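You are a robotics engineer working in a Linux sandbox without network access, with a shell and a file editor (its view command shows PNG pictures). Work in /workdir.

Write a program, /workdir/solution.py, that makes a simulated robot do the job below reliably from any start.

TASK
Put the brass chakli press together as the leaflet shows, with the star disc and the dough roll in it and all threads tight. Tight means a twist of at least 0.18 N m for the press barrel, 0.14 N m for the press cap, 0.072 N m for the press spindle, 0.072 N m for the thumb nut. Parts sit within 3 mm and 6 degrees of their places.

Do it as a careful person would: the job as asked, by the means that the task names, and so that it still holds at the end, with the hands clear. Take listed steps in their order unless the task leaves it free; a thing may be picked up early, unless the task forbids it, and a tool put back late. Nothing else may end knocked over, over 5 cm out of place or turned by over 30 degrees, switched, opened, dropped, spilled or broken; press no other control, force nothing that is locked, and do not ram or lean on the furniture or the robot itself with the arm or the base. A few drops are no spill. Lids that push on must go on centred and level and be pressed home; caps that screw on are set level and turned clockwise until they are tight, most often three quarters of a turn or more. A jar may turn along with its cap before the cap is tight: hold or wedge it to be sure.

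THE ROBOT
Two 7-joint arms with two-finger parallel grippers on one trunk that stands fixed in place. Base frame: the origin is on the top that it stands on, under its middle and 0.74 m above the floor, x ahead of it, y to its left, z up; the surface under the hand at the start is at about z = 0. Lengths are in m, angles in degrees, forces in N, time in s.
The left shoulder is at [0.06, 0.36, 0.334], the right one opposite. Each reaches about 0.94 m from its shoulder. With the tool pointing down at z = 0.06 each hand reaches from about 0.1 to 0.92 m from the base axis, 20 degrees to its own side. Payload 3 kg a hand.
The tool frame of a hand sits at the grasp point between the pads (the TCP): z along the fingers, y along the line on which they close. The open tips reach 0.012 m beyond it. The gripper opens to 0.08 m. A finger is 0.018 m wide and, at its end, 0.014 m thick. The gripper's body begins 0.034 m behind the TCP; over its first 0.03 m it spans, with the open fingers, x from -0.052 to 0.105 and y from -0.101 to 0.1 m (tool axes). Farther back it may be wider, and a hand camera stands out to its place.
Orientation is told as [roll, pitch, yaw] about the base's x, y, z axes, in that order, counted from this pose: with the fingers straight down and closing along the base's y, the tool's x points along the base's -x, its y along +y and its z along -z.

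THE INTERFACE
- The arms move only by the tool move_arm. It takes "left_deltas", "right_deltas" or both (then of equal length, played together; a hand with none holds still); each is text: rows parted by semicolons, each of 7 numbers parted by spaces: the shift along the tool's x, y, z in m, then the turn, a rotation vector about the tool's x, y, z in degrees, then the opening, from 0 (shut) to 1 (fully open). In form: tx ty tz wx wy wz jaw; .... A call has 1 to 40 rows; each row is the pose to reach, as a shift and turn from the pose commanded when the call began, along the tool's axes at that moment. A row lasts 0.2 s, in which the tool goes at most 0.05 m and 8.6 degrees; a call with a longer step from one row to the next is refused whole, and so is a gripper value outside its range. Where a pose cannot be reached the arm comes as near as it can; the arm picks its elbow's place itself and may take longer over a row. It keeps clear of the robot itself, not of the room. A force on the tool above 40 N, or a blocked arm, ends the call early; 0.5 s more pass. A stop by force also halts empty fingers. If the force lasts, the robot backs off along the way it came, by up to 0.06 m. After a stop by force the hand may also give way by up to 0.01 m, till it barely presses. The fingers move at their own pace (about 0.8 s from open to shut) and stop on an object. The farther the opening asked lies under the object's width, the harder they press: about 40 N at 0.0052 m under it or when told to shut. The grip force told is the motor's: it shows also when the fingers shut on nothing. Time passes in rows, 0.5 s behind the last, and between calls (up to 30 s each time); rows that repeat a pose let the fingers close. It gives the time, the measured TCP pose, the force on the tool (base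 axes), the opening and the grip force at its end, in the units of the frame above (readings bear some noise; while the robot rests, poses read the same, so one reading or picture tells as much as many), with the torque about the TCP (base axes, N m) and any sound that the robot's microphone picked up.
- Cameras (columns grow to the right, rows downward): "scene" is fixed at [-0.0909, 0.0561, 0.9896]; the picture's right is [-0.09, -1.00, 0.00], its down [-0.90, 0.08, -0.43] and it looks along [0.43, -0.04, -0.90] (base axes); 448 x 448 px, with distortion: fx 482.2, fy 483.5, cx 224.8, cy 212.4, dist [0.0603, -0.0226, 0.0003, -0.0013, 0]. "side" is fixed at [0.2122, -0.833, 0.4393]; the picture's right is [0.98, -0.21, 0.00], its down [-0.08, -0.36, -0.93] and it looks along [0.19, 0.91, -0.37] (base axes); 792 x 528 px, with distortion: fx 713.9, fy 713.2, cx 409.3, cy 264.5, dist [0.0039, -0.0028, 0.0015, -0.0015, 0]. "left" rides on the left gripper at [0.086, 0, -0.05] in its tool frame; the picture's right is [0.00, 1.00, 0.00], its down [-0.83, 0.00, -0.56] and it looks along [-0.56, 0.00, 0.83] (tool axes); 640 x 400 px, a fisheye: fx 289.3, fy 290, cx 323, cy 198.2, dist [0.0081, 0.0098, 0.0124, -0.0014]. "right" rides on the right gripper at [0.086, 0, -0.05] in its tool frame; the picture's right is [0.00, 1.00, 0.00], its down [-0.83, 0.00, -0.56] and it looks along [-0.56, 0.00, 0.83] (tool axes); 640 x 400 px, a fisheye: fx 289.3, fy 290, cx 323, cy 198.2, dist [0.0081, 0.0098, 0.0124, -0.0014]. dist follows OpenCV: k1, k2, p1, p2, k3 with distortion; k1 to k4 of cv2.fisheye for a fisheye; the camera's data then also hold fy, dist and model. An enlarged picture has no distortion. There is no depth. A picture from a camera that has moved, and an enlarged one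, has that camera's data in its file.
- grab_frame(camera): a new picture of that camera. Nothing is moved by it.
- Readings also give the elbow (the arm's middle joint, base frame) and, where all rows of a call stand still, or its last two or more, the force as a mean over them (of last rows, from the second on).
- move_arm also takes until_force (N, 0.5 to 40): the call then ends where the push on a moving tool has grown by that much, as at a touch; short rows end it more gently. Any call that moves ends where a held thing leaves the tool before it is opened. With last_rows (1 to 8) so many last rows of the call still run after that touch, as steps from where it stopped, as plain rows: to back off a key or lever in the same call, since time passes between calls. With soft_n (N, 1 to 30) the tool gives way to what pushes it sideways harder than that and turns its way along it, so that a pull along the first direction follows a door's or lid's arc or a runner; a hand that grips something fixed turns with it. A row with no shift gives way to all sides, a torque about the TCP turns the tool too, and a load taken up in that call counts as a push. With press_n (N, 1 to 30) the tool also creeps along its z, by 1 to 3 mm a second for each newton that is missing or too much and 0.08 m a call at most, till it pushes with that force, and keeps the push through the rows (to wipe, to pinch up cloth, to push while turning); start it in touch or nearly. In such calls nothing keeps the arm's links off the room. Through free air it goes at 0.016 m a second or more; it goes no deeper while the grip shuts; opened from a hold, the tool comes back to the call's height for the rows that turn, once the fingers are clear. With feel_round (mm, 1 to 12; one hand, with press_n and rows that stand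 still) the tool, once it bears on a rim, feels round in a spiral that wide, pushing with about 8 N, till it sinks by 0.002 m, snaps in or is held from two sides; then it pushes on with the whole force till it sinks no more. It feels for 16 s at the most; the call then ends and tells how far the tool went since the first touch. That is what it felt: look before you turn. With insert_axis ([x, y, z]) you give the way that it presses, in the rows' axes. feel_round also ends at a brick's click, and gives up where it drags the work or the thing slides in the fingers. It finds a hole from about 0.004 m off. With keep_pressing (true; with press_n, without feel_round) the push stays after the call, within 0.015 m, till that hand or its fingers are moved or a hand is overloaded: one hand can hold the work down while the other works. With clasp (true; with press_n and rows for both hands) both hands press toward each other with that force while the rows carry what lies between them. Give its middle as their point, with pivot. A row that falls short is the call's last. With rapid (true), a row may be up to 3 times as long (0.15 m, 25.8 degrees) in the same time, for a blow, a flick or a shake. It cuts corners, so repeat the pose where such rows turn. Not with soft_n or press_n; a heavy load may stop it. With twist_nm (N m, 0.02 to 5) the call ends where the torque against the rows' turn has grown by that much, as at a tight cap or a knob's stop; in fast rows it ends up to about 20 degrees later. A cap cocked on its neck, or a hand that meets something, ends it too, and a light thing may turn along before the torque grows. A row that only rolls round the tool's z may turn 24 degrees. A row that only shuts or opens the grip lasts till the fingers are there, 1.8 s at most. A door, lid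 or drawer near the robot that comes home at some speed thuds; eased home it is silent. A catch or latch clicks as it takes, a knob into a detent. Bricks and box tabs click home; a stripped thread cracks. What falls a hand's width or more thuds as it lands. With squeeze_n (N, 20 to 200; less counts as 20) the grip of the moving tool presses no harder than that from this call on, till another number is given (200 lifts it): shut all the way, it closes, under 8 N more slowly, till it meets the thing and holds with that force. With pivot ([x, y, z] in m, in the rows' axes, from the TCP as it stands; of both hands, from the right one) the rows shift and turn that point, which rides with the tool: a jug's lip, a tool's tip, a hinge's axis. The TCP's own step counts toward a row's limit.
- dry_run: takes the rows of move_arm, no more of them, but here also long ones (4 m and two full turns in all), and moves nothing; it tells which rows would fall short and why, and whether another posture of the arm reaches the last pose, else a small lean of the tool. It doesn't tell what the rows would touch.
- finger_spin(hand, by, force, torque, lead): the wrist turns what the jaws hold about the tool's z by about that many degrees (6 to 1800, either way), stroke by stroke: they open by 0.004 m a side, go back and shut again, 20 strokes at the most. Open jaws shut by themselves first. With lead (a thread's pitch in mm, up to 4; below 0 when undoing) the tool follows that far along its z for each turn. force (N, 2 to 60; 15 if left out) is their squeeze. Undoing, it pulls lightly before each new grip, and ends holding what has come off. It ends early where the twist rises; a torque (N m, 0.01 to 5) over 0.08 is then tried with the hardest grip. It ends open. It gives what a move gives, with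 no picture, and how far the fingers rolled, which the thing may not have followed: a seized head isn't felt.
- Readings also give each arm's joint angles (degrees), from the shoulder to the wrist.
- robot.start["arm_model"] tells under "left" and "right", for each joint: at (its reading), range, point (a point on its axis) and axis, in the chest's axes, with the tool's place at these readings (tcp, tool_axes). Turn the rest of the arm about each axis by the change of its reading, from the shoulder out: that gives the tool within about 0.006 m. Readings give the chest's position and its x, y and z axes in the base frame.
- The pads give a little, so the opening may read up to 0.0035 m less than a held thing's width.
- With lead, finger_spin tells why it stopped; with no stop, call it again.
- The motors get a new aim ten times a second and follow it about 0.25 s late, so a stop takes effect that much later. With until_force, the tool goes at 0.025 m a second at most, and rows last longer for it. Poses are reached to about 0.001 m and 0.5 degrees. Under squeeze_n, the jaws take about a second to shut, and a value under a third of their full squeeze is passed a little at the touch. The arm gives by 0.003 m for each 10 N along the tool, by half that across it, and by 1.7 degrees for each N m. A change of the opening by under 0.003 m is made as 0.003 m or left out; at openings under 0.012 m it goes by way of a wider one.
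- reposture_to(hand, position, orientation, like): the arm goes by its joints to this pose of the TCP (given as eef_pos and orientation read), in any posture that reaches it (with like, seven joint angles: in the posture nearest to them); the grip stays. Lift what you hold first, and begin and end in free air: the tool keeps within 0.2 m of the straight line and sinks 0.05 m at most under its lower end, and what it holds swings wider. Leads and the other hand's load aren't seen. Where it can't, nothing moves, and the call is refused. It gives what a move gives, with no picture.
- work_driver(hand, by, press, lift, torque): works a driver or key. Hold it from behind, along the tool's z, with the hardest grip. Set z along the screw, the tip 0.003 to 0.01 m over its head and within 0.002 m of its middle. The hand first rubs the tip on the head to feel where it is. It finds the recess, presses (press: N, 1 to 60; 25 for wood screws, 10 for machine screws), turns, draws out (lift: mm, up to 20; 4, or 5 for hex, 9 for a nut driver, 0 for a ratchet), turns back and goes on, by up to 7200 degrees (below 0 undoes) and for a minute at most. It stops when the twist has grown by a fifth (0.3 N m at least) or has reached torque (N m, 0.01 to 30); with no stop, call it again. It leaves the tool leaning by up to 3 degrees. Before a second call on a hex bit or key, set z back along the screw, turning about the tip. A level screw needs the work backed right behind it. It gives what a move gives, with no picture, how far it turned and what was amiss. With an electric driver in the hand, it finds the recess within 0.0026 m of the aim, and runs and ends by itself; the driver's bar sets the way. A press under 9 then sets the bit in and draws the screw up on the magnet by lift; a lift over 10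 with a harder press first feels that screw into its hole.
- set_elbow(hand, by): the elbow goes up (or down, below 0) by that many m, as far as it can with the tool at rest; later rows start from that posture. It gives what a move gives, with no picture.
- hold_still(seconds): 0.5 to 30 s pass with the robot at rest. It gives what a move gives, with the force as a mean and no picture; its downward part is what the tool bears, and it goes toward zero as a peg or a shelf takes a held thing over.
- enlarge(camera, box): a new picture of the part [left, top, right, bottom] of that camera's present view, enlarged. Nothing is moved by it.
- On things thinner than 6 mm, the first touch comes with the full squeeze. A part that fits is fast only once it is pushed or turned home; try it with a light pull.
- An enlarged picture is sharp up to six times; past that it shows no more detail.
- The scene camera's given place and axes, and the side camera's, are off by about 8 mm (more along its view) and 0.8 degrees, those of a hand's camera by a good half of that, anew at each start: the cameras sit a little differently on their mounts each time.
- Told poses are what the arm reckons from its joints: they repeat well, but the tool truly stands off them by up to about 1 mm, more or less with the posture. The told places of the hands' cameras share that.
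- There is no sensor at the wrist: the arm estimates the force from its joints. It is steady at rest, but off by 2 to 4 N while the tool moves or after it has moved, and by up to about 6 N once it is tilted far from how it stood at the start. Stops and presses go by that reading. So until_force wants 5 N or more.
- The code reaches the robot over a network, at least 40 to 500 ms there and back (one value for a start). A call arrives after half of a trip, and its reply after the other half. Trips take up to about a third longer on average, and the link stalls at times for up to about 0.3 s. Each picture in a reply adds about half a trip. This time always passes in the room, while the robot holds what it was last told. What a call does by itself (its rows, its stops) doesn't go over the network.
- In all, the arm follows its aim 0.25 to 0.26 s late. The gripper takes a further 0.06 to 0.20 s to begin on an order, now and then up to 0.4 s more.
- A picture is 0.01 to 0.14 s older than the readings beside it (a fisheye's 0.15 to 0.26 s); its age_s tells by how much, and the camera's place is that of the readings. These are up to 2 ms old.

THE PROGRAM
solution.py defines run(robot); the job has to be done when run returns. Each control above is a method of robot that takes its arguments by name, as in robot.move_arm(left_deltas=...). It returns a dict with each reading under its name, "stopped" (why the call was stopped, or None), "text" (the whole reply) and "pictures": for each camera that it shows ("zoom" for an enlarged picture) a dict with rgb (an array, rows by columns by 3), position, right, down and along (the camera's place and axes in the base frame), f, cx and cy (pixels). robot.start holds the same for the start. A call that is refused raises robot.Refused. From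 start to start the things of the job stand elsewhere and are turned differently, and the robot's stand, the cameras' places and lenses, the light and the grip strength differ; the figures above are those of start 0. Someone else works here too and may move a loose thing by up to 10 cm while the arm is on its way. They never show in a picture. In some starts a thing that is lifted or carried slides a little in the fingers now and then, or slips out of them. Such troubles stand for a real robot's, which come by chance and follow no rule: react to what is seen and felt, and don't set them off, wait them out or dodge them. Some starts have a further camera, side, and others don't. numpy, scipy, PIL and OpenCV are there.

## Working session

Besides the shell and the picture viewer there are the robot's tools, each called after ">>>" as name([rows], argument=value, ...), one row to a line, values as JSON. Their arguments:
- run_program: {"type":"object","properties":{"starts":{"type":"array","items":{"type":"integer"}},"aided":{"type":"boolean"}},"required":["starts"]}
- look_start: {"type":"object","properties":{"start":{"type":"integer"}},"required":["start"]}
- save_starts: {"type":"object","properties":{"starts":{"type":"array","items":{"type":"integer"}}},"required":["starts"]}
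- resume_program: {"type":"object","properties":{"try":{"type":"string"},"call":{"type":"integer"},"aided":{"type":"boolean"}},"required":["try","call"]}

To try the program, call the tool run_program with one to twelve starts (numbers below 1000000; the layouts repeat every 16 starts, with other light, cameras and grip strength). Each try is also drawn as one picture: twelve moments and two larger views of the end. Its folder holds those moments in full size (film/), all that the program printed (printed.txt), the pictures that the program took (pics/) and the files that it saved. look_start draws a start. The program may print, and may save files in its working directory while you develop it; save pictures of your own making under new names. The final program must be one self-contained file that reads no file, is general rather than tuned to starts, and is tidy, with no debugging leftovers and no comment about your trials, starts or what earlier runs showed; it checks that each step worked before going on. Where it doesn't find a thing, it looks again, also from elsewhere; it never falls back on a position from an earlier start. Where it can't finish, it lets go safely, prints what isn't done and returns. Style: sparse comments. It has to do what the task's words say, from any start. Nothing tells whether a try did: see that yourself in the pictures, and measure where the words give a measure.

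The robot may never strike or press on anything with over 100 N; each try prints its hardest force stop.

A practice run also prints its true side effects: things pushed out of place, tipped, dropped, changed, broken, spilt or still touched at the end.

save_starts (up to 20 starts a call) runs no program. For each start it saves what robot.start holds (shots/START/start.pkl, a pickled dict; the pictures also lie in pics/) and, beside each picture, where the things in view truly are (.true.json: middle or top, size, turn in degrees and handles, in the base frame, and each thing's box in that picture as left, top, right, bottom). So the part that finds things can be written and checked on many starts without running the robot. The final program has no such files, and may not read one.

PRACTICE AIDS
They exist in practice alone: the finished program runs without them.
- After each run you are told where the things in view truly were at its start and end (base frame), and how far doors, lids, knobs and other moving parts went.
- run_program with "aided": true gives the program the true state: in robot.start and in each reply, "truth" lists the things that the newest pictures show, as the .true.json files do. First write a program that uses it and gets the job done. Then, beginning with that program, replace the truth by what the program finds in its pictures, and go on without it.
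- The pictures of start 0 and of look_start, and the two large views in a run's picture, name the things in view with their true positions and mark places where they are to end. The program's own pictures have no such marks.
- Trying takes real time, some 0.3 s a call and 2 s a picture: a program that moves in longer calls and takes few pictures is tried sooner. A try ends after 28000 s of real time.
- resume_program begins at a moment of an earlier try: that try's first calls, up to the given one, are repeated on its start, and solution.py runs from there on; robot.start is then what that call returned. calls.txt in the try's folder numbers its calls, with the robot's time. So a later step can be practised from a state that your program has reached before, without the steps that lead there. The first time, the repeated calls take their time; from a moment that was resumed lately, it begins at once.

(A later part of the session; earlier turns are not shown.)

View /workdir/dev/m0.png

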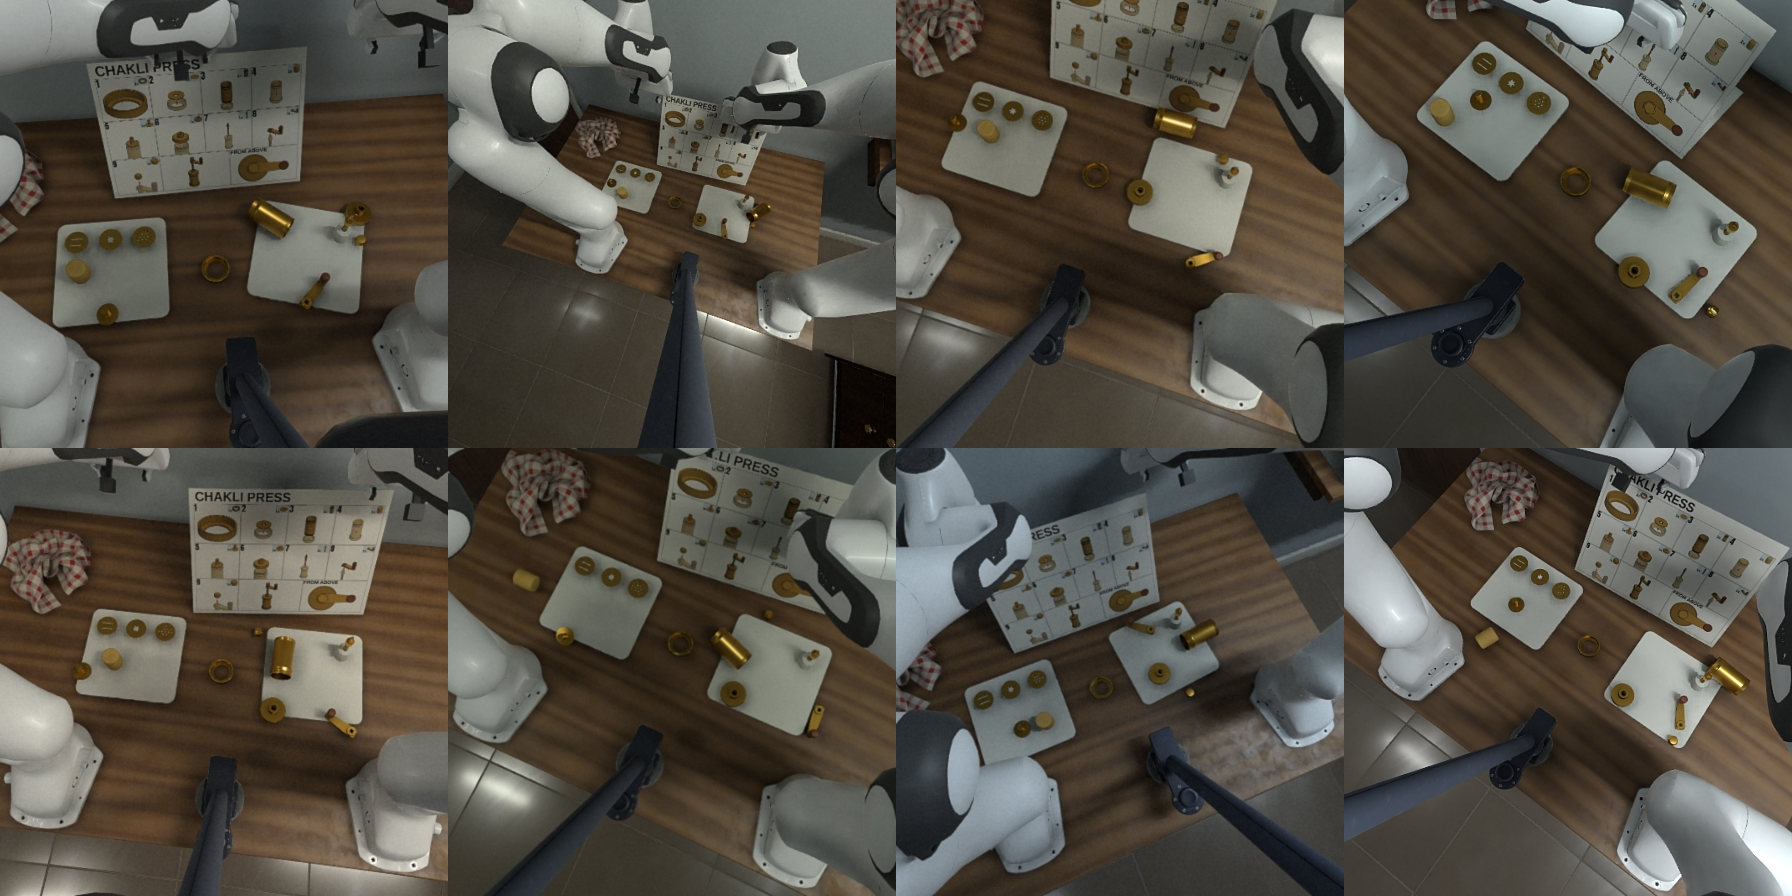

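View /workdir/dev/m1.png

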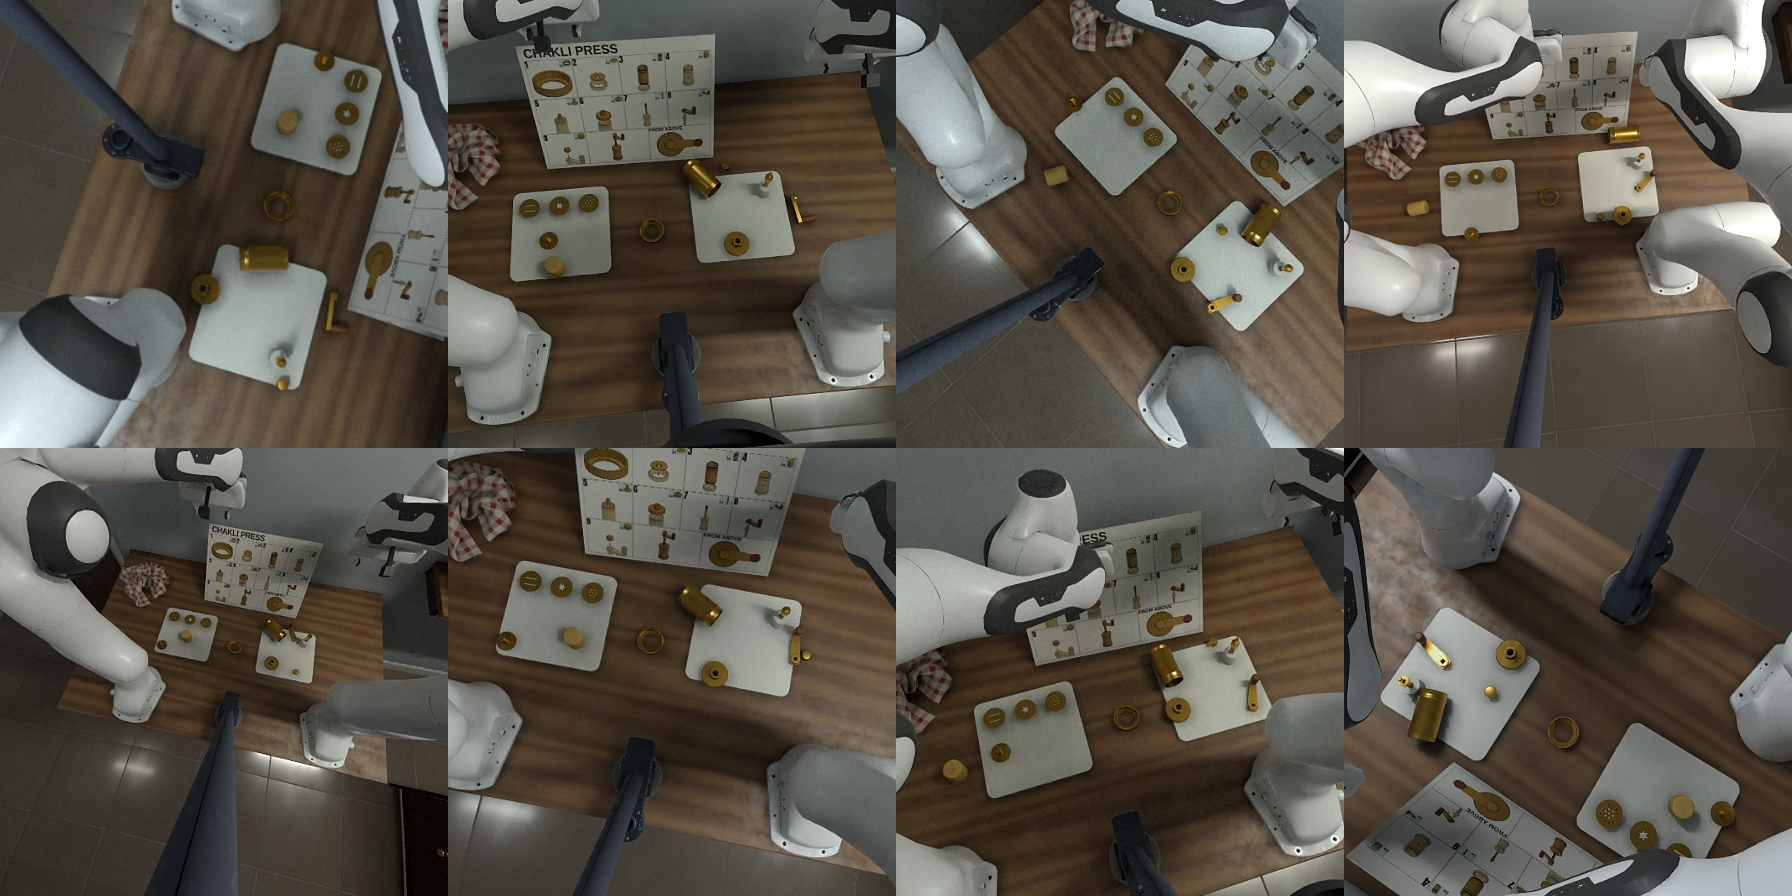

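```bash
cd /workdir; cat > solution.py <<'EOF'
import numpy as np, cv2, pickle
def run(robot):
    def z(cam, box, name):
        r = robot.enlarge(camera=cam, box=box)
        p = r['pictures']['zoom']
        print(name, p['rgb'].shape, {k:v for k,v in p.items() if k!='rgb'})
        cv2.imwrite(name+'.png', p['rgb'][:,:,::-1])
        return r
    r = z('scene', [180,30,400,180], 'leaf')
    print(r['text']); print(r.keys())
    z('scene', [185,55,290,110], 'leafa')
    z('scene', [285,55,395,115], 'leafb')
    z('scene', [185,100,290,175], 'leafc')
    z('scene', [275,100,390,175], 'leafd')
    r = robot.move_arm(left_deltas='0 0 -0.02 0 0 0 1')
    print(r['text']); print(r.keys(), r['pictures'].keys())
    r = robot.dry_run(left_deltas='0.3 0 0.1 0 0 0 1; 0.3 0 0.1 90 0 0 1; 0.6 0 0.1 0 90 0 1')
    print(r)
    r = robot.hold_still(seconds=0.5)
    print(r)
EOF
```

```text
(no output)
```

>>> run_program(starts=[4], aided=true)

```text
start 4: the program ran to its end; ended at 2 s after 8 calls; force stops 0; side effects: none; picture: runs/002_start4/film.png
truly, at the start (base frame, m): press ring middle [0.285, 0.03, 0.007], turned -90.0 degrees; star disc middle [0.365, 0.245, 0.023], turned -90.0 degrees; dough roll middle [0.278, 0.282, 0.033], turned -110.0 degrees; press piston middle [0.249, 0.353, 0.025], turned 41.0 degrees; press crank middle [0.19, -0.248, 0.03], turned 59.0 degrees; press barrel middle [0.325, -0.109, 0.033], turned 25.0 degrees; press cap middle [0.204, -0.097, 0.022], turned 91.0 degrees; press spindle middle [0.36, -0.25, 0.059], turned 90.0 degrees; thumb nut middle [0.394, -0.048, 0.011], turned 2.0 degrees; chakli press leaflet middle [0.549, -0.083, 0.133], turned -84.0 degrees; checked cloth middle [0.521, 0.495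, 0.018], its own corners [[0.556, 0.396, 0.001], [0.459, 0.438, 0.001], [0.415, 0.445, 0.002], [0.58, 0.636, 0.004]], 29% lying open; ribbon disc middle [0.365, 0.315, 0.023], turned -90.0 degrees; sieve disc middle [0.365, 0.175, 0.023], turned -90.0 degrees; white disc board middle [0.305, 0.245, 0.011], turned -90.0 degrees; white crank board middle [0.305, -0.185, 0.022], turned -90.0 degrees
truly, at the end (base frame, m): press ring middle [0.285, 0.03, 0.007], turned -90.0 degrees; star disc middle [0.365, 0.245, 0.023], turned -90.0 degrees; dough roll middle [0.278, 0.282, 0.033], turned -110.0 degrees; press piston middle [0.249, 0.353, 0.025], turned 41.0 degrees; press crank middle [0.19, -0.248, 0.03], turned 59.0 degrees; press barrel middle [0.325, -0.109, 0.033], turned 25.0 degrees; press cap middle [0.204, -0.097, 0.022], turned 91.0 degrees; press spindle middle [0.36, -0.25, 0.059], turned 90.0 degrees; thumb nut middle [0.394, -0.048, 0.011], turned 2.0 degrees; chakli press leaflet middle [0.549, -0.083, 0.133], turned -84.0 degrees; checked cloth middle [0.521, 0.495, 0.018], its own corners [[0.556, 0.396, 0.001], [0.459, 0.438, 0.001], [0.415, 0.445, 0.002], [0.58, 0.636, 0.004]], 29% lying open; ribbon disc middle [0.365, 0.315, 0.023], turned -90.0 degrees; sieve disc middle [0.365, 0.175, 0.023], turned -90.0 degrees; white disc board middle [0.305, 0.245, 0.011], turned -90.0 degrees; white crank board middle [0.305, -0.185, 0.022], turned -90.0 degrees
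10.7], 'right_elbow': [0.077, -0.3502, 0.6602], 'chest position': [0.0003, 0.0, 0.334], 'chest axes': [[1.0, 0.0, 0.0], [0.0, 1.0, 0.0], [0.0, 0.0, 1.0]], 'truth': [{'name': 'press ring', 'centre': [0.285, 0.03, 0.007], 'size': [0.058, 0.058, 0.014], 'yaw': -90.0, 'tilt': 0, 'foot_top_z': [0.0, 0.014]}, {'name': 'star disc', 'centre': [0.365, 0.245, 0.023], 'size': [0.048, 0.048, 0.002], 'yaw': -90.0, 'tilt': 0, 'foot_top_z': [0.022, 0.024]}, {'name': 'dough roll', 'centre': [0.278, 0.282, 0.033], 'size': [0.041, 0.041, 0.05], 'yaw': -110.0, 'tilt': 0, 'foot_top_z': [0.008, 0.058]}, {'name': 'press piston', 'centre': [0.249, 0.353, 0.025], 'size': [0.043, 0.043, 0.033], 'yaw': 41.0, 'tilt': 0, 'foot_top_z': [0.008, 0.041]}, {'name': 'press crank', 'centre': [0.19, -0.248, 0.03], 'size': [0.077, 0.019, 0.043], 'yaw': 59.0, 'tilt': 0, 'foot_top_z': [0.008, 0.051]}, {'name': 'press barrel', 'centre': [0.325, -0.109, 0.033], 'size': [0.05, 0.05, 0.09], 'yaw': 25.0, 'tilt': 90, 'foot_top_z': [0.008, 0.058]}, {'name': 'press cap', 'centre': [0.204, -0.097, 0.022], 'size': [0.058, 0.058, 0.027], 'yaw': 91.0, 'tilt': 0, 'foot_top_z': [0.008, 0.035]}, {'name': 'press spindle', 'centre': [0.36, -0.25, 0.059], 'size': [0.018, 0.018, 0.102], 'yaw': 90.0, 'tilt': 0, 'foot_top_z': [0.008, 0.11]}, {'name': 'thumb nut', 'centre': [0.394, -0.048, 0.011], 'size': [0.023, 0.023, 0.017], 'yaw': 2.0, 'tilt': 90, 'foot_top_z': [-0.003, 0.025]}, {'name': 'chakli press leaflet', 'centre': [0.549, -0.083, 0.133], 'size': [0.42, 0.193, 0.265], 'yaw': -84.0, 'tilt': 0, 'foot_top_z': [0.0, 0.265]}, {'name': 'checked cloth', 'centre': [0.521, 0.495, 0.018], 'corners': [[0.382, 0.482, 0.013], [0.556, 0.396, 0.001], [0.62, 0.457, 0.009], [0.563, 0.638, 0.001]], 'top_z': 0.06, 'own_corners': [[0.556, 0.396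, 0.001], [0.459, 0.438, 0.001], [0.415, 0.445, 0.002], [0.58, 0.636, 0.004]], 'lies_open': 0.29}, {'name': 'ribbon disc', 'centre': [0.365, 0.315, 0.023], 'size': [0.048, 0.048, 0.002], 'yaw': -90.0, 'tilt': 0, 'foot_top_z': [0.022, 0.024]}, {'name': 'sieve disc', 'centre': [0.365, 0.175, 0.023], 'size': [0.048, 0.048, 0.002], 'yaw': -90.0, 'tilt': 0, 'foot_top_z': [0.022, 0.024]}, {'name': 'white disc board', 'centre': [0.305, 0.245, 0.011], 'size': [0.23, 0.22, 0.022], 'yaw': -90.0, 'tilt': 0, 'foot_top_z': [0.0, 0.022]}, {'name': 'white crank board', 'centre': [0.305, -0.185, 0.022], 'size': [0.23, 0.22, 0.044], 'yaw': -90.0, 'tilt': 0, 'foot_top_z': [0.0, 0.044]}], 'pictures': {}}
```

```bash
cd /workdir; ls -R runs/002_start4 | head -50; cut -c1-600 runs/002_start4/printed.txt | head -80; cat runs/002_start4/calls.txt
```

```text
runs/002_start4:
calls.txt
film
film.png
leaf.png
leafa.png
leafb.png
leafc.png
leafd.png
pics
printed.txt
solution.py

runs/002_start4/film:
00_0s.png
01_0s.png
02_0s.png
03_0s.png
04_0s.png
05_0s.png
06_2s.png
07_2s.png
08_2s.png
09_2s.png
10_2s.png
11_2s.png

runs/002_start4/pics:
000_left.json
000_left.png
000_right.json
000_right.png
000_scene.json
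000_scene.png
000_side.json
000_side.png
001_zoom.json
001_zoom.png
002_zoom.json
002_zoom.png
003_zoom.json
003_zoom.png
004_zoom.json
004_zoom.png
005_zoom.json
005_zoom.png
leaf (448, 448, 3) {'position': array([-0.0651, -0.0201,  1.0149]), 'right': array([ 0.0984, -0.9951,  0.    ]), 'down': array([-0.9296, -0.0919, -0.3568]), 'along': array([ 0.3551,  0.0351, -0.9342]), 'f': 923.3, 'cx': 91.6, 'cy': 441.3, 'age_s': 0.075}
2.05 times; it has an f, cx and cy of its own
dict_keys(['stopped', 'text', '2.05 times; it has an f, cx and cy of its own', 'truth', 'pictures'])
leafa (448, 448, 3) {'position': array([-0.0651, -0.0201,  1.0149]), 'right': array([ 0.0984, -0.9951,  0.    ]), 'down': array([-0.9296, -0.0919, -0.3568]), 'along': array([ 0.3551,  0.0351, -0.9342]), 'f': 1929.8, 'cx': 169.5, 'cy': 775.4, 'age_s': 0.085}
leafb (448, 448, 3) {'position': array([-0.0651, -0.0201,  1.0149]), 'right': array([ 0.0984, -0.9951,  0.    ]), 'down': array([-0.9296, -0.0919, -0.3568]), 'along': array([ 0.3551,  0.0351, -0.9342]), 'f': 1854.4, 'cx': -246.4, 'cy': 742.4, 'age_s': 0.061}
leafc (448, 448, 3) {'position': array([-0.0651, -0.0201,  1.0149]), 'right': array([ 0.0984, -0.9951,  0.    ]), 'down': array([-0.9296, -0.0919, -0.3568]), 'along': array([ 0.3551,  0.0351, -0.9342]), 'f': 1925.2, 'cx': 169.7, 'cy': 542.1, 'age_s': 0.085}
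leafd (448, 448, 3) {'position': array([-0.0651, -0.0201,  1.0149]), 'right': array([ 0.0984, -0.9951,  0.    ]), 'down': array([-0.9296, -0.0919, -0.3568]), 'along': array([ 0.3551,  0.0351, -0.9342]), 'f': 1769.0, 'cx': -196.4, 'cy': 515.7, 'age_s': 0.061}
time: 1.3
left_eef_pos: [0.6179, 0.2743, 0.271]
left_orientation: [0.0, 0.0, 0.0]
left_contact_force: [0.6, -0.5, 0.1]
left_wrist_torque: [-0.03, 0.02, 0.02]
left_finger_gap: 0.0801
left_grip_force: 0.1
left_joint angles: [4.5, 6.5, 4.3, 119.8, -0.6, 53.7, 9.2]
left_elbow: [0.177, 0.345, 0.639]
right_eef_pos: [0.5355, -0.2623, 0.3508]
right_orientation: [0.0, -0.1, 0.0]
right_contact_force: [0.0, 0.1, 0.0]
right_wrist_torque: [0.0, 0.0, 0.0]
right_finger_gap: 0.0801
right_grip_force: 0.0
right_joint angles: [5.9, -11.5, 5.4, 128.7, 1.1, 62.7, 10.7]
right_elbow: [0.077, -0.3502, 0.6602]
left joints allow a turn about the tool's z of: [220.0, -110.0]
chest position: [0.0003, 0.0, 0.334]
chest axes: [[1.0, 0.0, 0.0], [0.0, 1.0, 0.0], [0.0, 0.0, 1.0]]
dict_keys(['stopped', 'text', 'time', 'left_eef_pos', 'left_orientation', 'left_contact_force', 'left_wrist_torque', 'left_finger_gap', 'left_grip_force', 'left_joint angles', 'left_elbow', 'right_eef_pos', 'right_orientation', 'right_contact_force', 'right_wrist_torque', 'right_finger_gap', 'right_grip_force', 'right_joint angles', 'right_elbow', "left joints allow a turn about the tool's z of", 'chest position', 'chest axes', 'truth', 'pictures']) dict_keys([])
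{'stopped': None, 'text': "left hand would fall short: row 2, 3 (row 2: the arm would meet the robot's body; short by 0.0 m and 72.0 degrees; no clear posture reaches the last pose from here)", 'left hand would fall short': "row 2, 3 (row 2: the arm would meet the robot's body; short by 0.0 m and 72.0 degrees; no clear posture reaches the last pose from here)", 'truth': [{'name': 'press ring', 'centre': [0.285, 0.03, 0.007], 'size': [0.058, 0.058, 0.014], 'yaw': -90.0, 'tilt': 0, 'foot_top_z': [0.0, 0.014]}, {'name': 'star disc', 'centre': [0.365, 0.245, 0.023], 'size': [0.048, 0.048, 0.002], 
{'stopped': None, 'text': 'time: 2.4\nleft_eef_pos: [0.6178, 0.2743, 0.2707]\nleft_orientation: [0.0, 0.0, 0.0]\nleft_contact_force: [0.5, -0.5, 0.1]\nleft_mean force: [0.5, -0.43, 0.18]\nleft_wrist_torque: [-0.01, 0.0, 0.01]\nleft_finger_gap: 0.0801\nleft_grip_force: 0.0\nleft_joint angles: [4.5, 6.6, 4.3, 119.7, -0.6, 53.7, 9.2]\nleft_elbow: [0.177, 0.345, 0.639]\nright_eef_pos: [0.5355, -0.2623, 0.3508]\nright_orientation: [-0.1, -0.1, 0.0]\nright_contact_force: [0.0, 0.0, 0.1]\nright_mean force: [0.05, -0.01, 0.0]\nright_wrist_torque: [0.01, 0.0, 0.0]\nright_finger_gap: 0.0801\nright_grip_
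1 0.1 s enlarge
2 0.2 s enlarge
3 0.3 s enlarge
4 0.4 s enlarge
5 0.5 s enlarge
6 1.3 s move_arm
7 1.4 s dry_run
8 2.4 s hold_still
```

View /workdir/runs/002_start4/leaf.png

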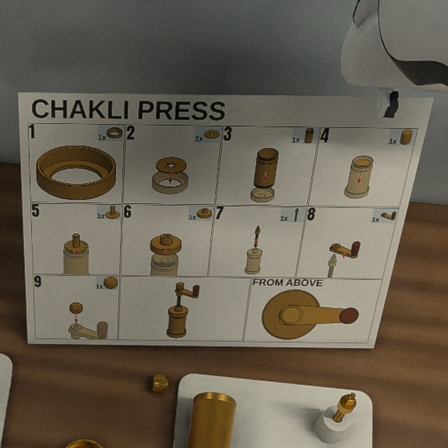

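```bash
cd /workdir; python3 -c "
import cv2,numpy as np
a=[cv2.resize(cv2.imread(f'runs/002_start4/leaf{k}.png'),(800,800),interpolation=cv2.INTER_CUBIC) for k in 'abcd']
cv2.imwrite('dev/leaf.png',np.clip(np.vstack([np.hstack(a[:2])[170:650],np.hstack(a[2:])[80:720]])*1.5,0,255).astype(np.uint8))"
```

```text
(no output)
```

View /workdir/dev/leaf.png

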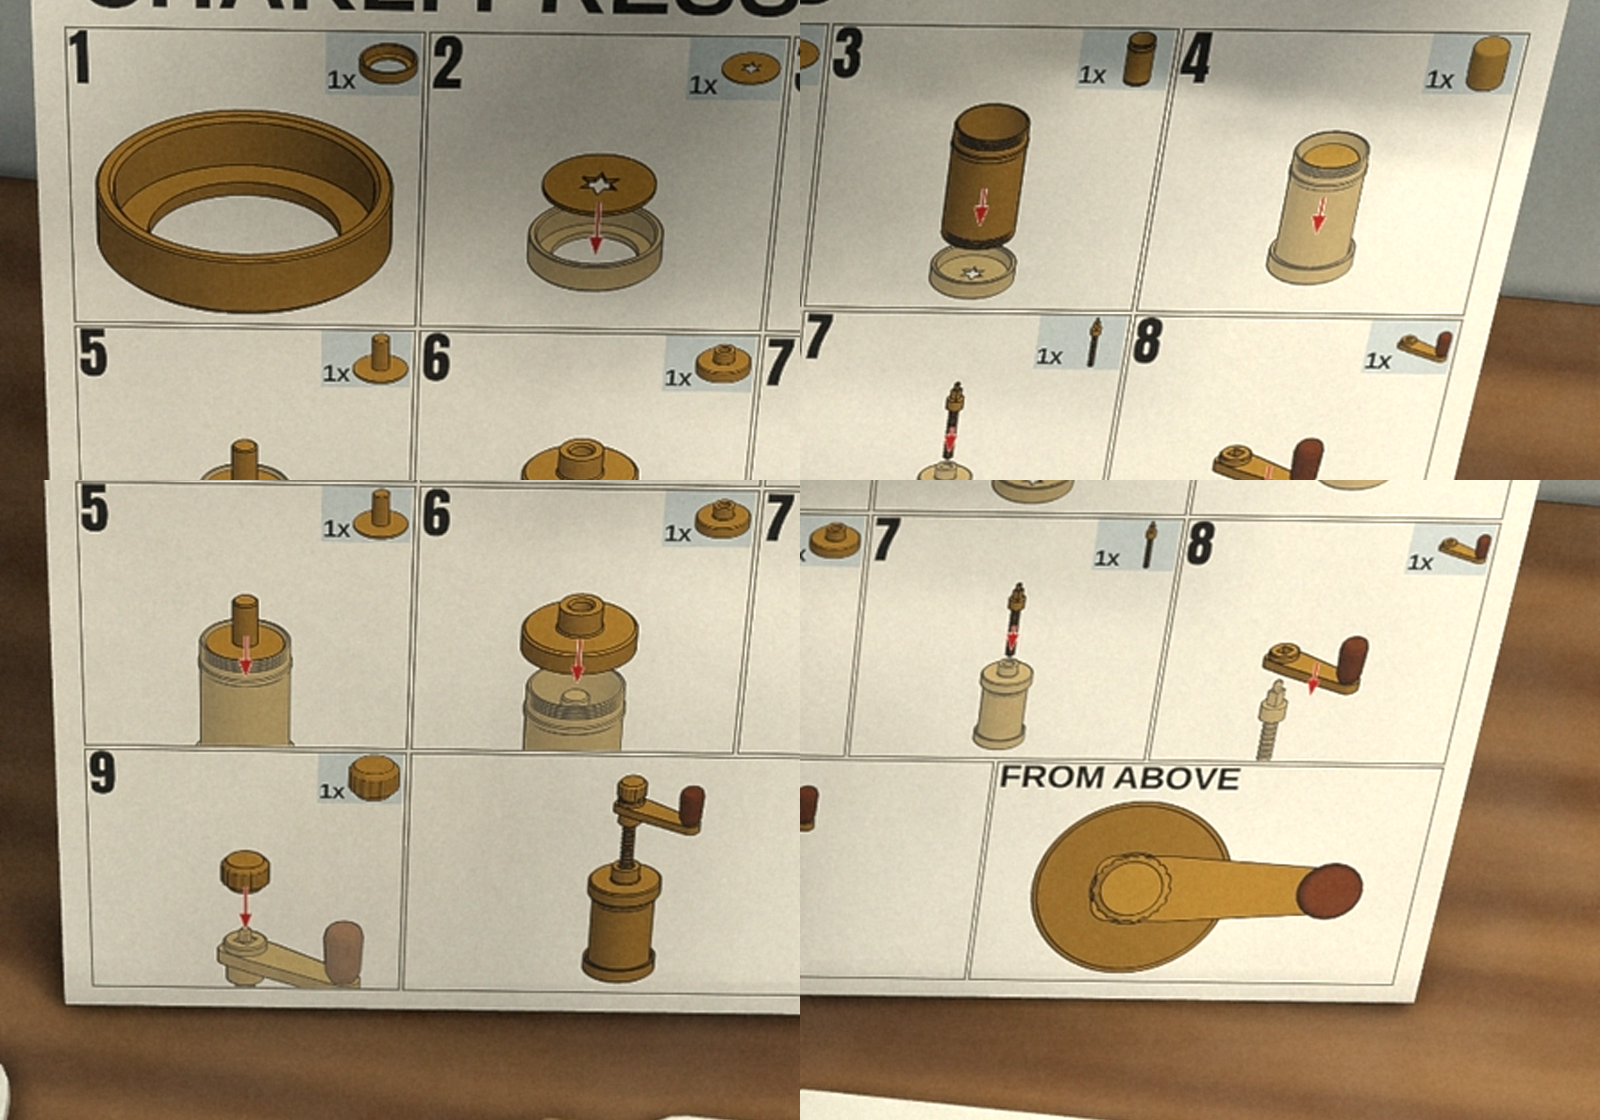

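```bash
cd /workdir; cat > dev/base0.py <<'EOF'
import numpy as np, cv2, pickle, time
from scipy.spatial.transform import Rotation as Rot
R0 = np.diag([-1., 1., -1.])
CAM_P = np.array([0.086, 0, -0.05])
def unit(v):
    v = np.asarray(v, float); return v/np.linalg.norm(v)
def rot(axis, deg): return Rot.from_rotvec(unit(axis)*np.radians(deg)).as_matrix()
def down(yaw=0, tilt=0): return rot([0,0,1], yaw) @ rot([0,1,0], tilt) @ R0
class Bot:
    def __init__(s, robot):
        s.r = robot; s.last = dict(robot.start); s.jaw = {h: min(1,robot.start[h+'_finger_gap']/0.08) for h in ('left','right')}; s.n=0; s.truth={}
        s.note(robot.start)
    def note(s, r):
        if 'time' in r: s.last = r
        for t in r.get('truth', []): s.truth[t['name']] = t
        return r
    def pose(s, h):
        return np.array(s.last[h+'_eef_pos']), Rot.from_euler('xyz', s.last[h+'_orientation'], degrees=True).as_matrix() @ R0
    def rows(s, h, way, step=0.04, turn=8.0):
        p0, Rs = s.pose(h); p, R = p0, Rs; out = []
        for q, Q in way:
            q = np.asarray(q, float); Q = R if Q is None else Q
            w = Rot.from_matrix(R.T @ Q).as_rotvec()
            n = int(max(1, np.ceil(np.linalg.norm(q-p)/step), np.ceil(np.degrees(np.linalg.norm(w))/turn)))
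            for i in range(1, n+1):
                out.append((p+(q-p)*i/n, R @ Rot.from_rotvec(w*i/n).as_matrix()))
            p, R = q, Q
        return out
    def go(s, h, p, R=None, via=(), jaw=None, step=0.04, turn=8.0, **kw):
        if jaw is not None: s.jaw[h] = jaw
        pts = s.rows(h, list(via)+[(p, R)], step, turn)
        while pts:
            part, pts = pts[:18], pts[18:]
            p0, Rs = s.pose(h)
            txt = ';'.join(' '.join('%.5f' % v for v in [*(Rs.T@(q-p0)), *Rot.from_matrix(Rs.T@Q).as_rotvec(degrees=True), s.jaw[h]]) for q, Q in part)
            r = s.note(s.r.move_arm(**{h+'_deltas': txt}, **kw))
            if r['stopped']: break
        return r
    def rel(s, h, rows, **kw):
        txt = ';'.join(' '.join('%.5f' % v for v in [*row, s.jaw[h]]) for row in rows)
        return s.note(s.r.move_arm(**{h+'_deltas': txt}, **kw))
    def grip(s, h, gap, **kw):
        s.jaw[h] = gap/0.08
        return s.rel(h, [[0]*6], **kw)
    def say(s, h, tag, r=None):
        L = s.last
        print(tag, 't', L['time'], L[h+'_eef_pos'], L[h+'_orientation'], 'F', L[h+'_contact_force'], 'T', L[h+'_wrist_torque'], 'gap', L[h+'_finger_gap'], L[h+'_grip_force'], 'q', [round(a) for a in L[h+'_joint angles']], 'stop:', L['stopped'],
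              {k: v for k, v in L.items() if not k.startswith(('left', 'right', 'chest')) and k not in ('time','text','truth','pictures','stopped','arm_model')})
    def keep(s, p, name):
        p = dict(p); p['state'] = {k: v for k, v in s.last.items() if k not in ('pictures','text')}
        pickle.dump(p, open(name+'.pkl', 'wb')); cv2.imwrite(name+'.png', p['rgb'][:,:,::-1]); return p
    def pic(s, cam, name):
        return s.keep(s.note(s.r.grab_frame(camera=cam))['pictures'][cam], name)
    def cam(s, cam):
        c = dict(s.r.start['pictures'][cam]) if 'pictures' in s.r.start and cam in s.r.start['pictures'] else None
        if c is None:
            c = s.__dict__.setdefault('cams', {}).get(cam) or s.r.grab_frame(camera=cam)['pictures'][cam]
            s.cams[cam] = c; c = dict(c)
        if cam in ('left','right'):
            p, R = s.pose(cam)
            c.update(position=p+R@CAM_P, right=R@[0,1,0], down=R@unit([-0.8275,0,-0.5615]), along=R@unit([-0.5615,0,0.8275]))
        return c
    def zoom(s, cam, P, rad, name):
        c = s.cam(cam); d = np.asarray(P)-c['position']
        x, y, z = d@c['right'], d@c['down'], d@c['along']
        r = np.hypot(x, y); k = np.arctan2(r, z)/r if c.get('model')=='fisheye' else 1/z
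        u, v = c['cx']+c['f']*k*x, c['cy']+c['f']*k*y; w = c['f']*rad/np.linalg.norm(d)
        H, W = c['rgb'].shape[:2]
        box = [int(max(0,u-w)), int(max(0,v-w)), int(min(W,u+w)), int(min(H,v+w))]
        r = s.note(s.r.enlarge(camera=cam, box=box)); p = r['pictures']['zoom']
        print(name, box, p['rgb'].shape, r['text'], p['f'], p['cx'], p['cy'], p['along'])
        return s.keep(p, name)
    def aim(s, h, P, dist, yaw, tilt, **kw):
        R = down(yaw, tilt); al = R@unit([-0.5615,0,0.8275])
        return s.go(h, np.asarray(P)-al*dist-R@CAM_P, R, **kw)
    def T(s, name):
        return [t for n, t in s.truth.items() if name in n and 'board' not in n and 'leaflet' not in n][0]
EOF
cat > dev/e1.py <<'EOF'
def run(robot):
    b = Bot(robot); t0=time.time()
    b.go('left', [0.3,0.25,0.3], down(0), via=[([0.55,0.27,0.33],None)]); b.say('left','a')
    b.go('right', [0.3,-0.2,0.3], down(0), via=[([0.5,-0.26,0.35],None)]); b.say('right','a')
    b.pic('left','L0'); b.pic('right','R0'); b.pic('side','S0')
    print('real', time.time()-t0)
    b.zoom('side',[0.3,-0.2,0.36],0.12,'grip_side')
    for n in ['barrel','cap','spindle','nut','crank']:
        c = np.array(b.T(n)['centre'])
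        b.aim('right', c, 0.24, 0 if c[0]>0.3 else 20, 0 if c[0]>0.3 else 15); b.say('right',n)
        b.zoom('right', c, 0.06 if n in('barrel','spindle') else 0.045, n+'_a')
    b.zoom('side', b.T('spindle')['centre'], 0.06, 'spindle_s')
    b.zoom('side', b.T('crank')['centre'], 0.05, 'crank_s')
    b.zoom('side', b.T('cap')['centre'], 0.05, 'cap_s')
    b.zoom('side', b.T('barrel')['centre'], 0.06, 'barrel_s')
    b.go('right', [0.3,-0.3,0.3], down(0))
    for n in ['ring','star','dough','piston']:
        c = np.array(b.T(n)['centre'])
        b.aim('left', c, 0.22, -30 if n=='ring' else 0, 0 if c[0]>0.3 else 10); b.say('left',n)
        b.zoom('left', c, 0.045, n+'_a')
    print('real', time.time()-t0)
EOF
cat dev/base0.py dev/e1.py > solution.py
```

```text
(no output)
```

>>> run_program(starts=[4], aided=true)

```text
start 4: the program ran to its end; ended at 22 s after 29 calls; force stops 0; side effects: none; picture: runs/003_start4/film.png
truly, at the start (base frame, m): press ring middle [0.285, 0.03, 0.007], turned -90.0 degrees; star disc middle [0.365, 0.245, 0.023], turned -90.0 degrees; dough roll middle [0.278, 0.282, 0.033], turned -110.0 degrees; press piston middle [0.249, 0.353, 0.025], turned 41.0 degrees; press crank middle [0.19, -0.248, 0.03], turned 59.0 degrees; press barrel middle [0.325, -0.109, 0.033], turned 25.0 degrees; press cap middle [0.204, -0.097, 0.022], turned 91.0 degrees; press spindle middle [0.36, -0.25, 0.059], turned 90.0 degrees; thumb nut middle [0.394, -0.048, 0.011], turned 2.0 degrees; chakli press leaflet middle [0.549, -0.083, 0.133], turned -84.0 degrees; checked cloth middle [0.521, 0.495, 0.018], its own corners [[0.556, 0.396, 0.001], [0.459, 0.438, 0.001], [0.415, 0.445, 0.002], [0.58, 0.636, 0.004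]], 29% lying open; ribbon disc middle [0.365, 0.315, 0.023], turned -90.0 degrees; sieve disc middle [0.365, 0.175, 0.023], turned -90.0 degrees; white disc board middle [0.305, 0.245, 0.011], turned -90.0 degrees; white crank board middle [0.305, -0.185, 0.022], turned -90.0 degrees
truly, at the end (base frame, m): press ring middle [0.285, 0.03, 0.007], turned -90.0 degrees; star disc middle [0.365, 0.245, 0.023], turned -90.0 degrees; dough roll middle [0.278, 0.282, 0.033], turned -110.0 degrees; press piston middle [0.249, 0.353, 0.025], turned 41.0 degrees; press crank middle [0.19, -0.248, 0.03], turned 59.0 degrees; press barrel middle [0.325, -0.109, 0.033], turned 25.0 degrees; press cap middle [0.204, -0.097, 0.022], turned 91.0 degrees; press spindle middle [0.36, -0.25, 0.059], turned 90.0 degrees; thumb nut middle [0.394, -0.048, 0.011], turned 2.0 degrees; white disc board middle [0.305, 0.245, 0.011], turned -90.0 degrees; ribbon disc middle [0.365, 0.315, 0.023], turned -90.0 degrees; sieve disc middle [0.365, 0.175, 0.023], turned -90.0 degrees; white crank board middle [0.305, -0.185, 0.022], turned -90.0 degrees; checked cloth middle [0.521, 0.495, 0.018], its own corners [[0.556, 0.396, 0.001], [0.459, 0.438, 0.001], [0.415, 0.445, 0.002], [0.58, 0.636, 0.004]], 29% lying open; chakli press leaflet middle [0.549, -0.083, 0.133], turned -84.0 degrees
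[-6, -47, 38, 174, 35, 52, -1] stop: None {}
spindle_a [251, 125, 396, 270] (640, 640, 3) 4.23 times; it has an f, cx and cy of its own 1224.3 317.6 322.8 [ 0.5617 -0.0021 -0.8273]
nut t 11.8 [0.3443, -0.0466, 0.1595] [-0.4, 0.1, -0.2] F [1.1, 0.2, -1.0] T [-0.06, -0.03, -0.06] gap 0.0801 0.1 q [-29, -12, 80, 151, 22, 34, 32] stop: None {}
nut_a [268, 145, 376, 253] (640, 640, 3) 5.79 times; it has an f, cx and cy of its own 1675.5 326.2 315.0 [ 0.56   -0.0051 -0.8285]
crank t 14.3 [0.2051, -0.2235, 0.1825] [-0.1, 12.8, 17.7] F [0.5, -4.0, -0.7] T [0.4, 0.03, -0.11] gap 0.0801 0.1 q [-18, -99, 73, 174, 67, 111, -31] stop: None {}
crank_a [241, 98, 356, 213] (640, 640, 3) 5.23 times; it has an f, cx and cy of its own 1514.3 459.2 560.0 [ 0.3476  0.1089 -0.9313]
spindle_s [227, 247, 298, 319] (524, 792, 3) 7.27 times; it has an f, cx and cy of its own 5192.6 1462.2 127.6 [-0.3212 -0.9263 -0.1967]
crank_s [334, 264, 391, 321] (524, 792, 3) 9.19 times; it has an f, cx and cy of its own 6558.2 825.4 4.5 [-0.3212 -0.9263 -0.1967]
cap_s [347, 288, 413, 353] (524, 792, 3) 8.05 times; it has an f, cx and cy of its own 5744.6 631.6 -189.1 [-0.3212 -0.9263 -0.1967]
barrel_s [260, 279, 339, 358] (524, 792, 3) 6.62 times; it has an f, cx and cy of its own 4727.4 1122.0 -95.6 [-0.3212 -0.9263 -0.1967]
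ring t 17.8 [0.2722, 0.0371, 0.1439] [0.4, 10.0, -29.9] F [0.1, -0.6, 1.0] T [0.04, 0.02, 0.06] gap 0.0801 0.0 q [27, -3, 29, 152, 8, 40, 19] stop: None {}
ring_a [263, 139, 381, 257] (640, 640, 3) 5.28 times; it has an f, cx and cy of its own 1527.2 325.3 320.8 [ 0.3581 -0.2011 -0.9118]
star t 19.8 [0.3275, 0.2453, 0.1529] [-0.7, 0.4, -0.1] F [0.2, -1.3, 0.0] T [0.13, -0.03, 0.05] gap 0.0801 0.0 q [-5, -28, 38, 174, 33, 34, 1] stop: None {}
star_a [265, 141, 384, 260] (640, 640, 3) 5.22 times; it has an f, cx and cy of its own 1511.1 311.7 307.4 [ 0.5566 -0.0108 -0.8308]
dough t 21.2 [0.2666, 0.2803, 0.1698] [0.5, 9.2, 0.0] F [0.6, -1.4, 0.5] T [0.17, -0.01, 0.02] gap 0.0801 0.1 q [-36, -87, 74, 174, 69, 96, -30] stop: None {}
dough_a [264, 132, 383, 252] (640, 640, 3) 5.20 times; it has an f, cx and cy of its own 1503.1 317.2 353.8 [ 0.4214  0.0072 -0.9069]
piston t 22.1 [0.2665, 0.2801, 0.1701] [0.5, 9.4, 0.1] F [0.4, -1.6, 0.6] T [0.19, -0.02, 0.02] gap 0.0801 0.0 q [-36, -87, 74, 174, 69, 96, -30] stop: None {}
piston_a [358, 97, 472, 211] (640, 640, 3) 4.72 times; it has an f, cx and cy of its own 1366.9 -166.3 559.8 [ 0.4182  0.0063 -0.9084]
real 39.450052976608276
```

```bash
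cd /workdir; head -12 runs/003_start4/printed.txt | cut -c1-250; cat > dev/mont.py <<'EOF'
import sys, cv2, numpy as np
def mont(files, out, cols=3, size=520, gain=1.3):
    ims=[]
    for f in files:
        im=cv2.imread(f) if isinstance(f,str) else f
        s=size/max(im.shape[:2]); im=cv2.resize(im,None,fx=s,fy=s,interpolation=cv2.INTER_AREA if s<1 else cv2.INTER_CUBIC)
        im=np.clip(im*float(gain),0,255).astype(np.uint8)
        if isinstance(f,str): cv2.putText(im,f.split('/')[-1][:-4],(4,14),0,0.5,(0,255,255),1)
        ims.append(im)
    H=max(i.shape[0] for i in ims); W=max(i.shape[1] for i in ims)
    ims=[cv2.copyMakeBorder(i,0,H-i.shape[0],0,W-i.shape[1],0) for i in ims]
    while len(ims)%cols: ims.append(np.zeros_like(ims[0]))
    cv2.imwrite(out,np.vstack([np.hstack(ims[i:i+cols]) for i in range(0,len(ims),cols)]))
if __name__=='__main__':
    mont(sys.argv[4:], '/workdir/dev/v.png', int(sys.argv[1]), int(sys.argv[2]), float(sys.argv[3]))
EOF
cd runs/003_start4; python3 ../../dev/mont.py 3 520 1.3 barrel_a.png cap_a.png spindle_a.png nut_a.png crank_a.png ring_a.png star_a.png dough_a.png piston_a.png; cp ../../dev/v.png ../../dev/v1.png; python3 ../../dev/mont.py 2 792 1.3 grip_side.png S0.png spindle_s.png crank_s.png cap_s.png barrel_s.png
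```

```text
a t 2.7 [0.2999, 0.2501, 0.2997] [0.0, -0.1, 0.1] F [2.1, 0.3, -0.5] T [0.04, 0.21, 0.0] gap 0.0801 0.1 q [14, -55, 10, 168, 9, 67, 17] stop: None {}
a t 4.8 [0.2997, -0.2009, 0.2996] [-0.1, -0.2, 0.0] F [-0.8, 1.3, 3.6] T [-0.16, -0.12, -0.08] gap 0.0801 0.1 q [18, -50, 15, 165, 12, 64, 23] stop: None {}
real 7.65305233001709
grip_side [223, 19, 374, 171] (524, 792, 3) 3.44 times; it has an f, cx and cy of its own 2453.1 776.1 845.2 [-0.3212 -0.9263 -0.1967]
barrel t 6.7 [0.2757, -0.108, 0.182] [0.0, 0.2, 0.0] F [-1.3, -0.6, 0.8] T [-0.08, -0.33, -0.01] gap 0.0801 0.1 q [24, -25, 30, 167, 21, 37, 35] stop: None {}
barrel_a [249, 127, 393, 271] (640, 640, 3) 4.27 times; it has an f, cx and cy of its own 1233.9 328.9 316.2 [ 5.595e-01 -1.000e-04 -8.289e-01]
cap t 8.2 [0.1961, -0.1007, 0.179] [0.3, 14.8, 20.2] F [-0.7, -1.1, 0.4] T [0.17, -0.18, -0.03] gap 0.0801 0.0 q [34, -25, 26, 166, 26, 52, 19] stop: None {}
cap_a [268, 143, 377, 251] (640, 640, 3) 5.73 times; it has an f, cx and cy of its own 1658.0 322.8 326.9 [ 0.3093  0.1183 -0.9436]
spindle t 10.0 [0.3116, -0.2508, 0.2071] [0.0, 0.0, -0.1] F [-0.4, -2.4, -0.8] T [0.12, -0.03, -0.08] gap 0.0801 0.0 q [-6, -47, 38, 174, 35, 52, -1] stop: None {}
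spindle_a [251, 125, 396, 270] (640, 640, 3) 4.23 times; it has an f, cx and cy of its own 1224.3 317.6 322.8 [ 0.5617 -0.0021 -0.8273]
nut t 11.8 [0.3443, -0.0466, 0.1595] [-0.4, 0.1, -0.2] F [1.1, 0.2, -1.0] T [-0.06, -0.03, -0.06] gap 0.0801 0.1 q [-29, -12, 80, 151, 22, 34, 32] stop: None {}
nut_a [268, 145, 376, 253] (640, 640, 3) 5.79 times; it has an f, cx and cy of its own 1675.5 326.2 315.0 [ 0.56   -0.0051 -0.8285]
```

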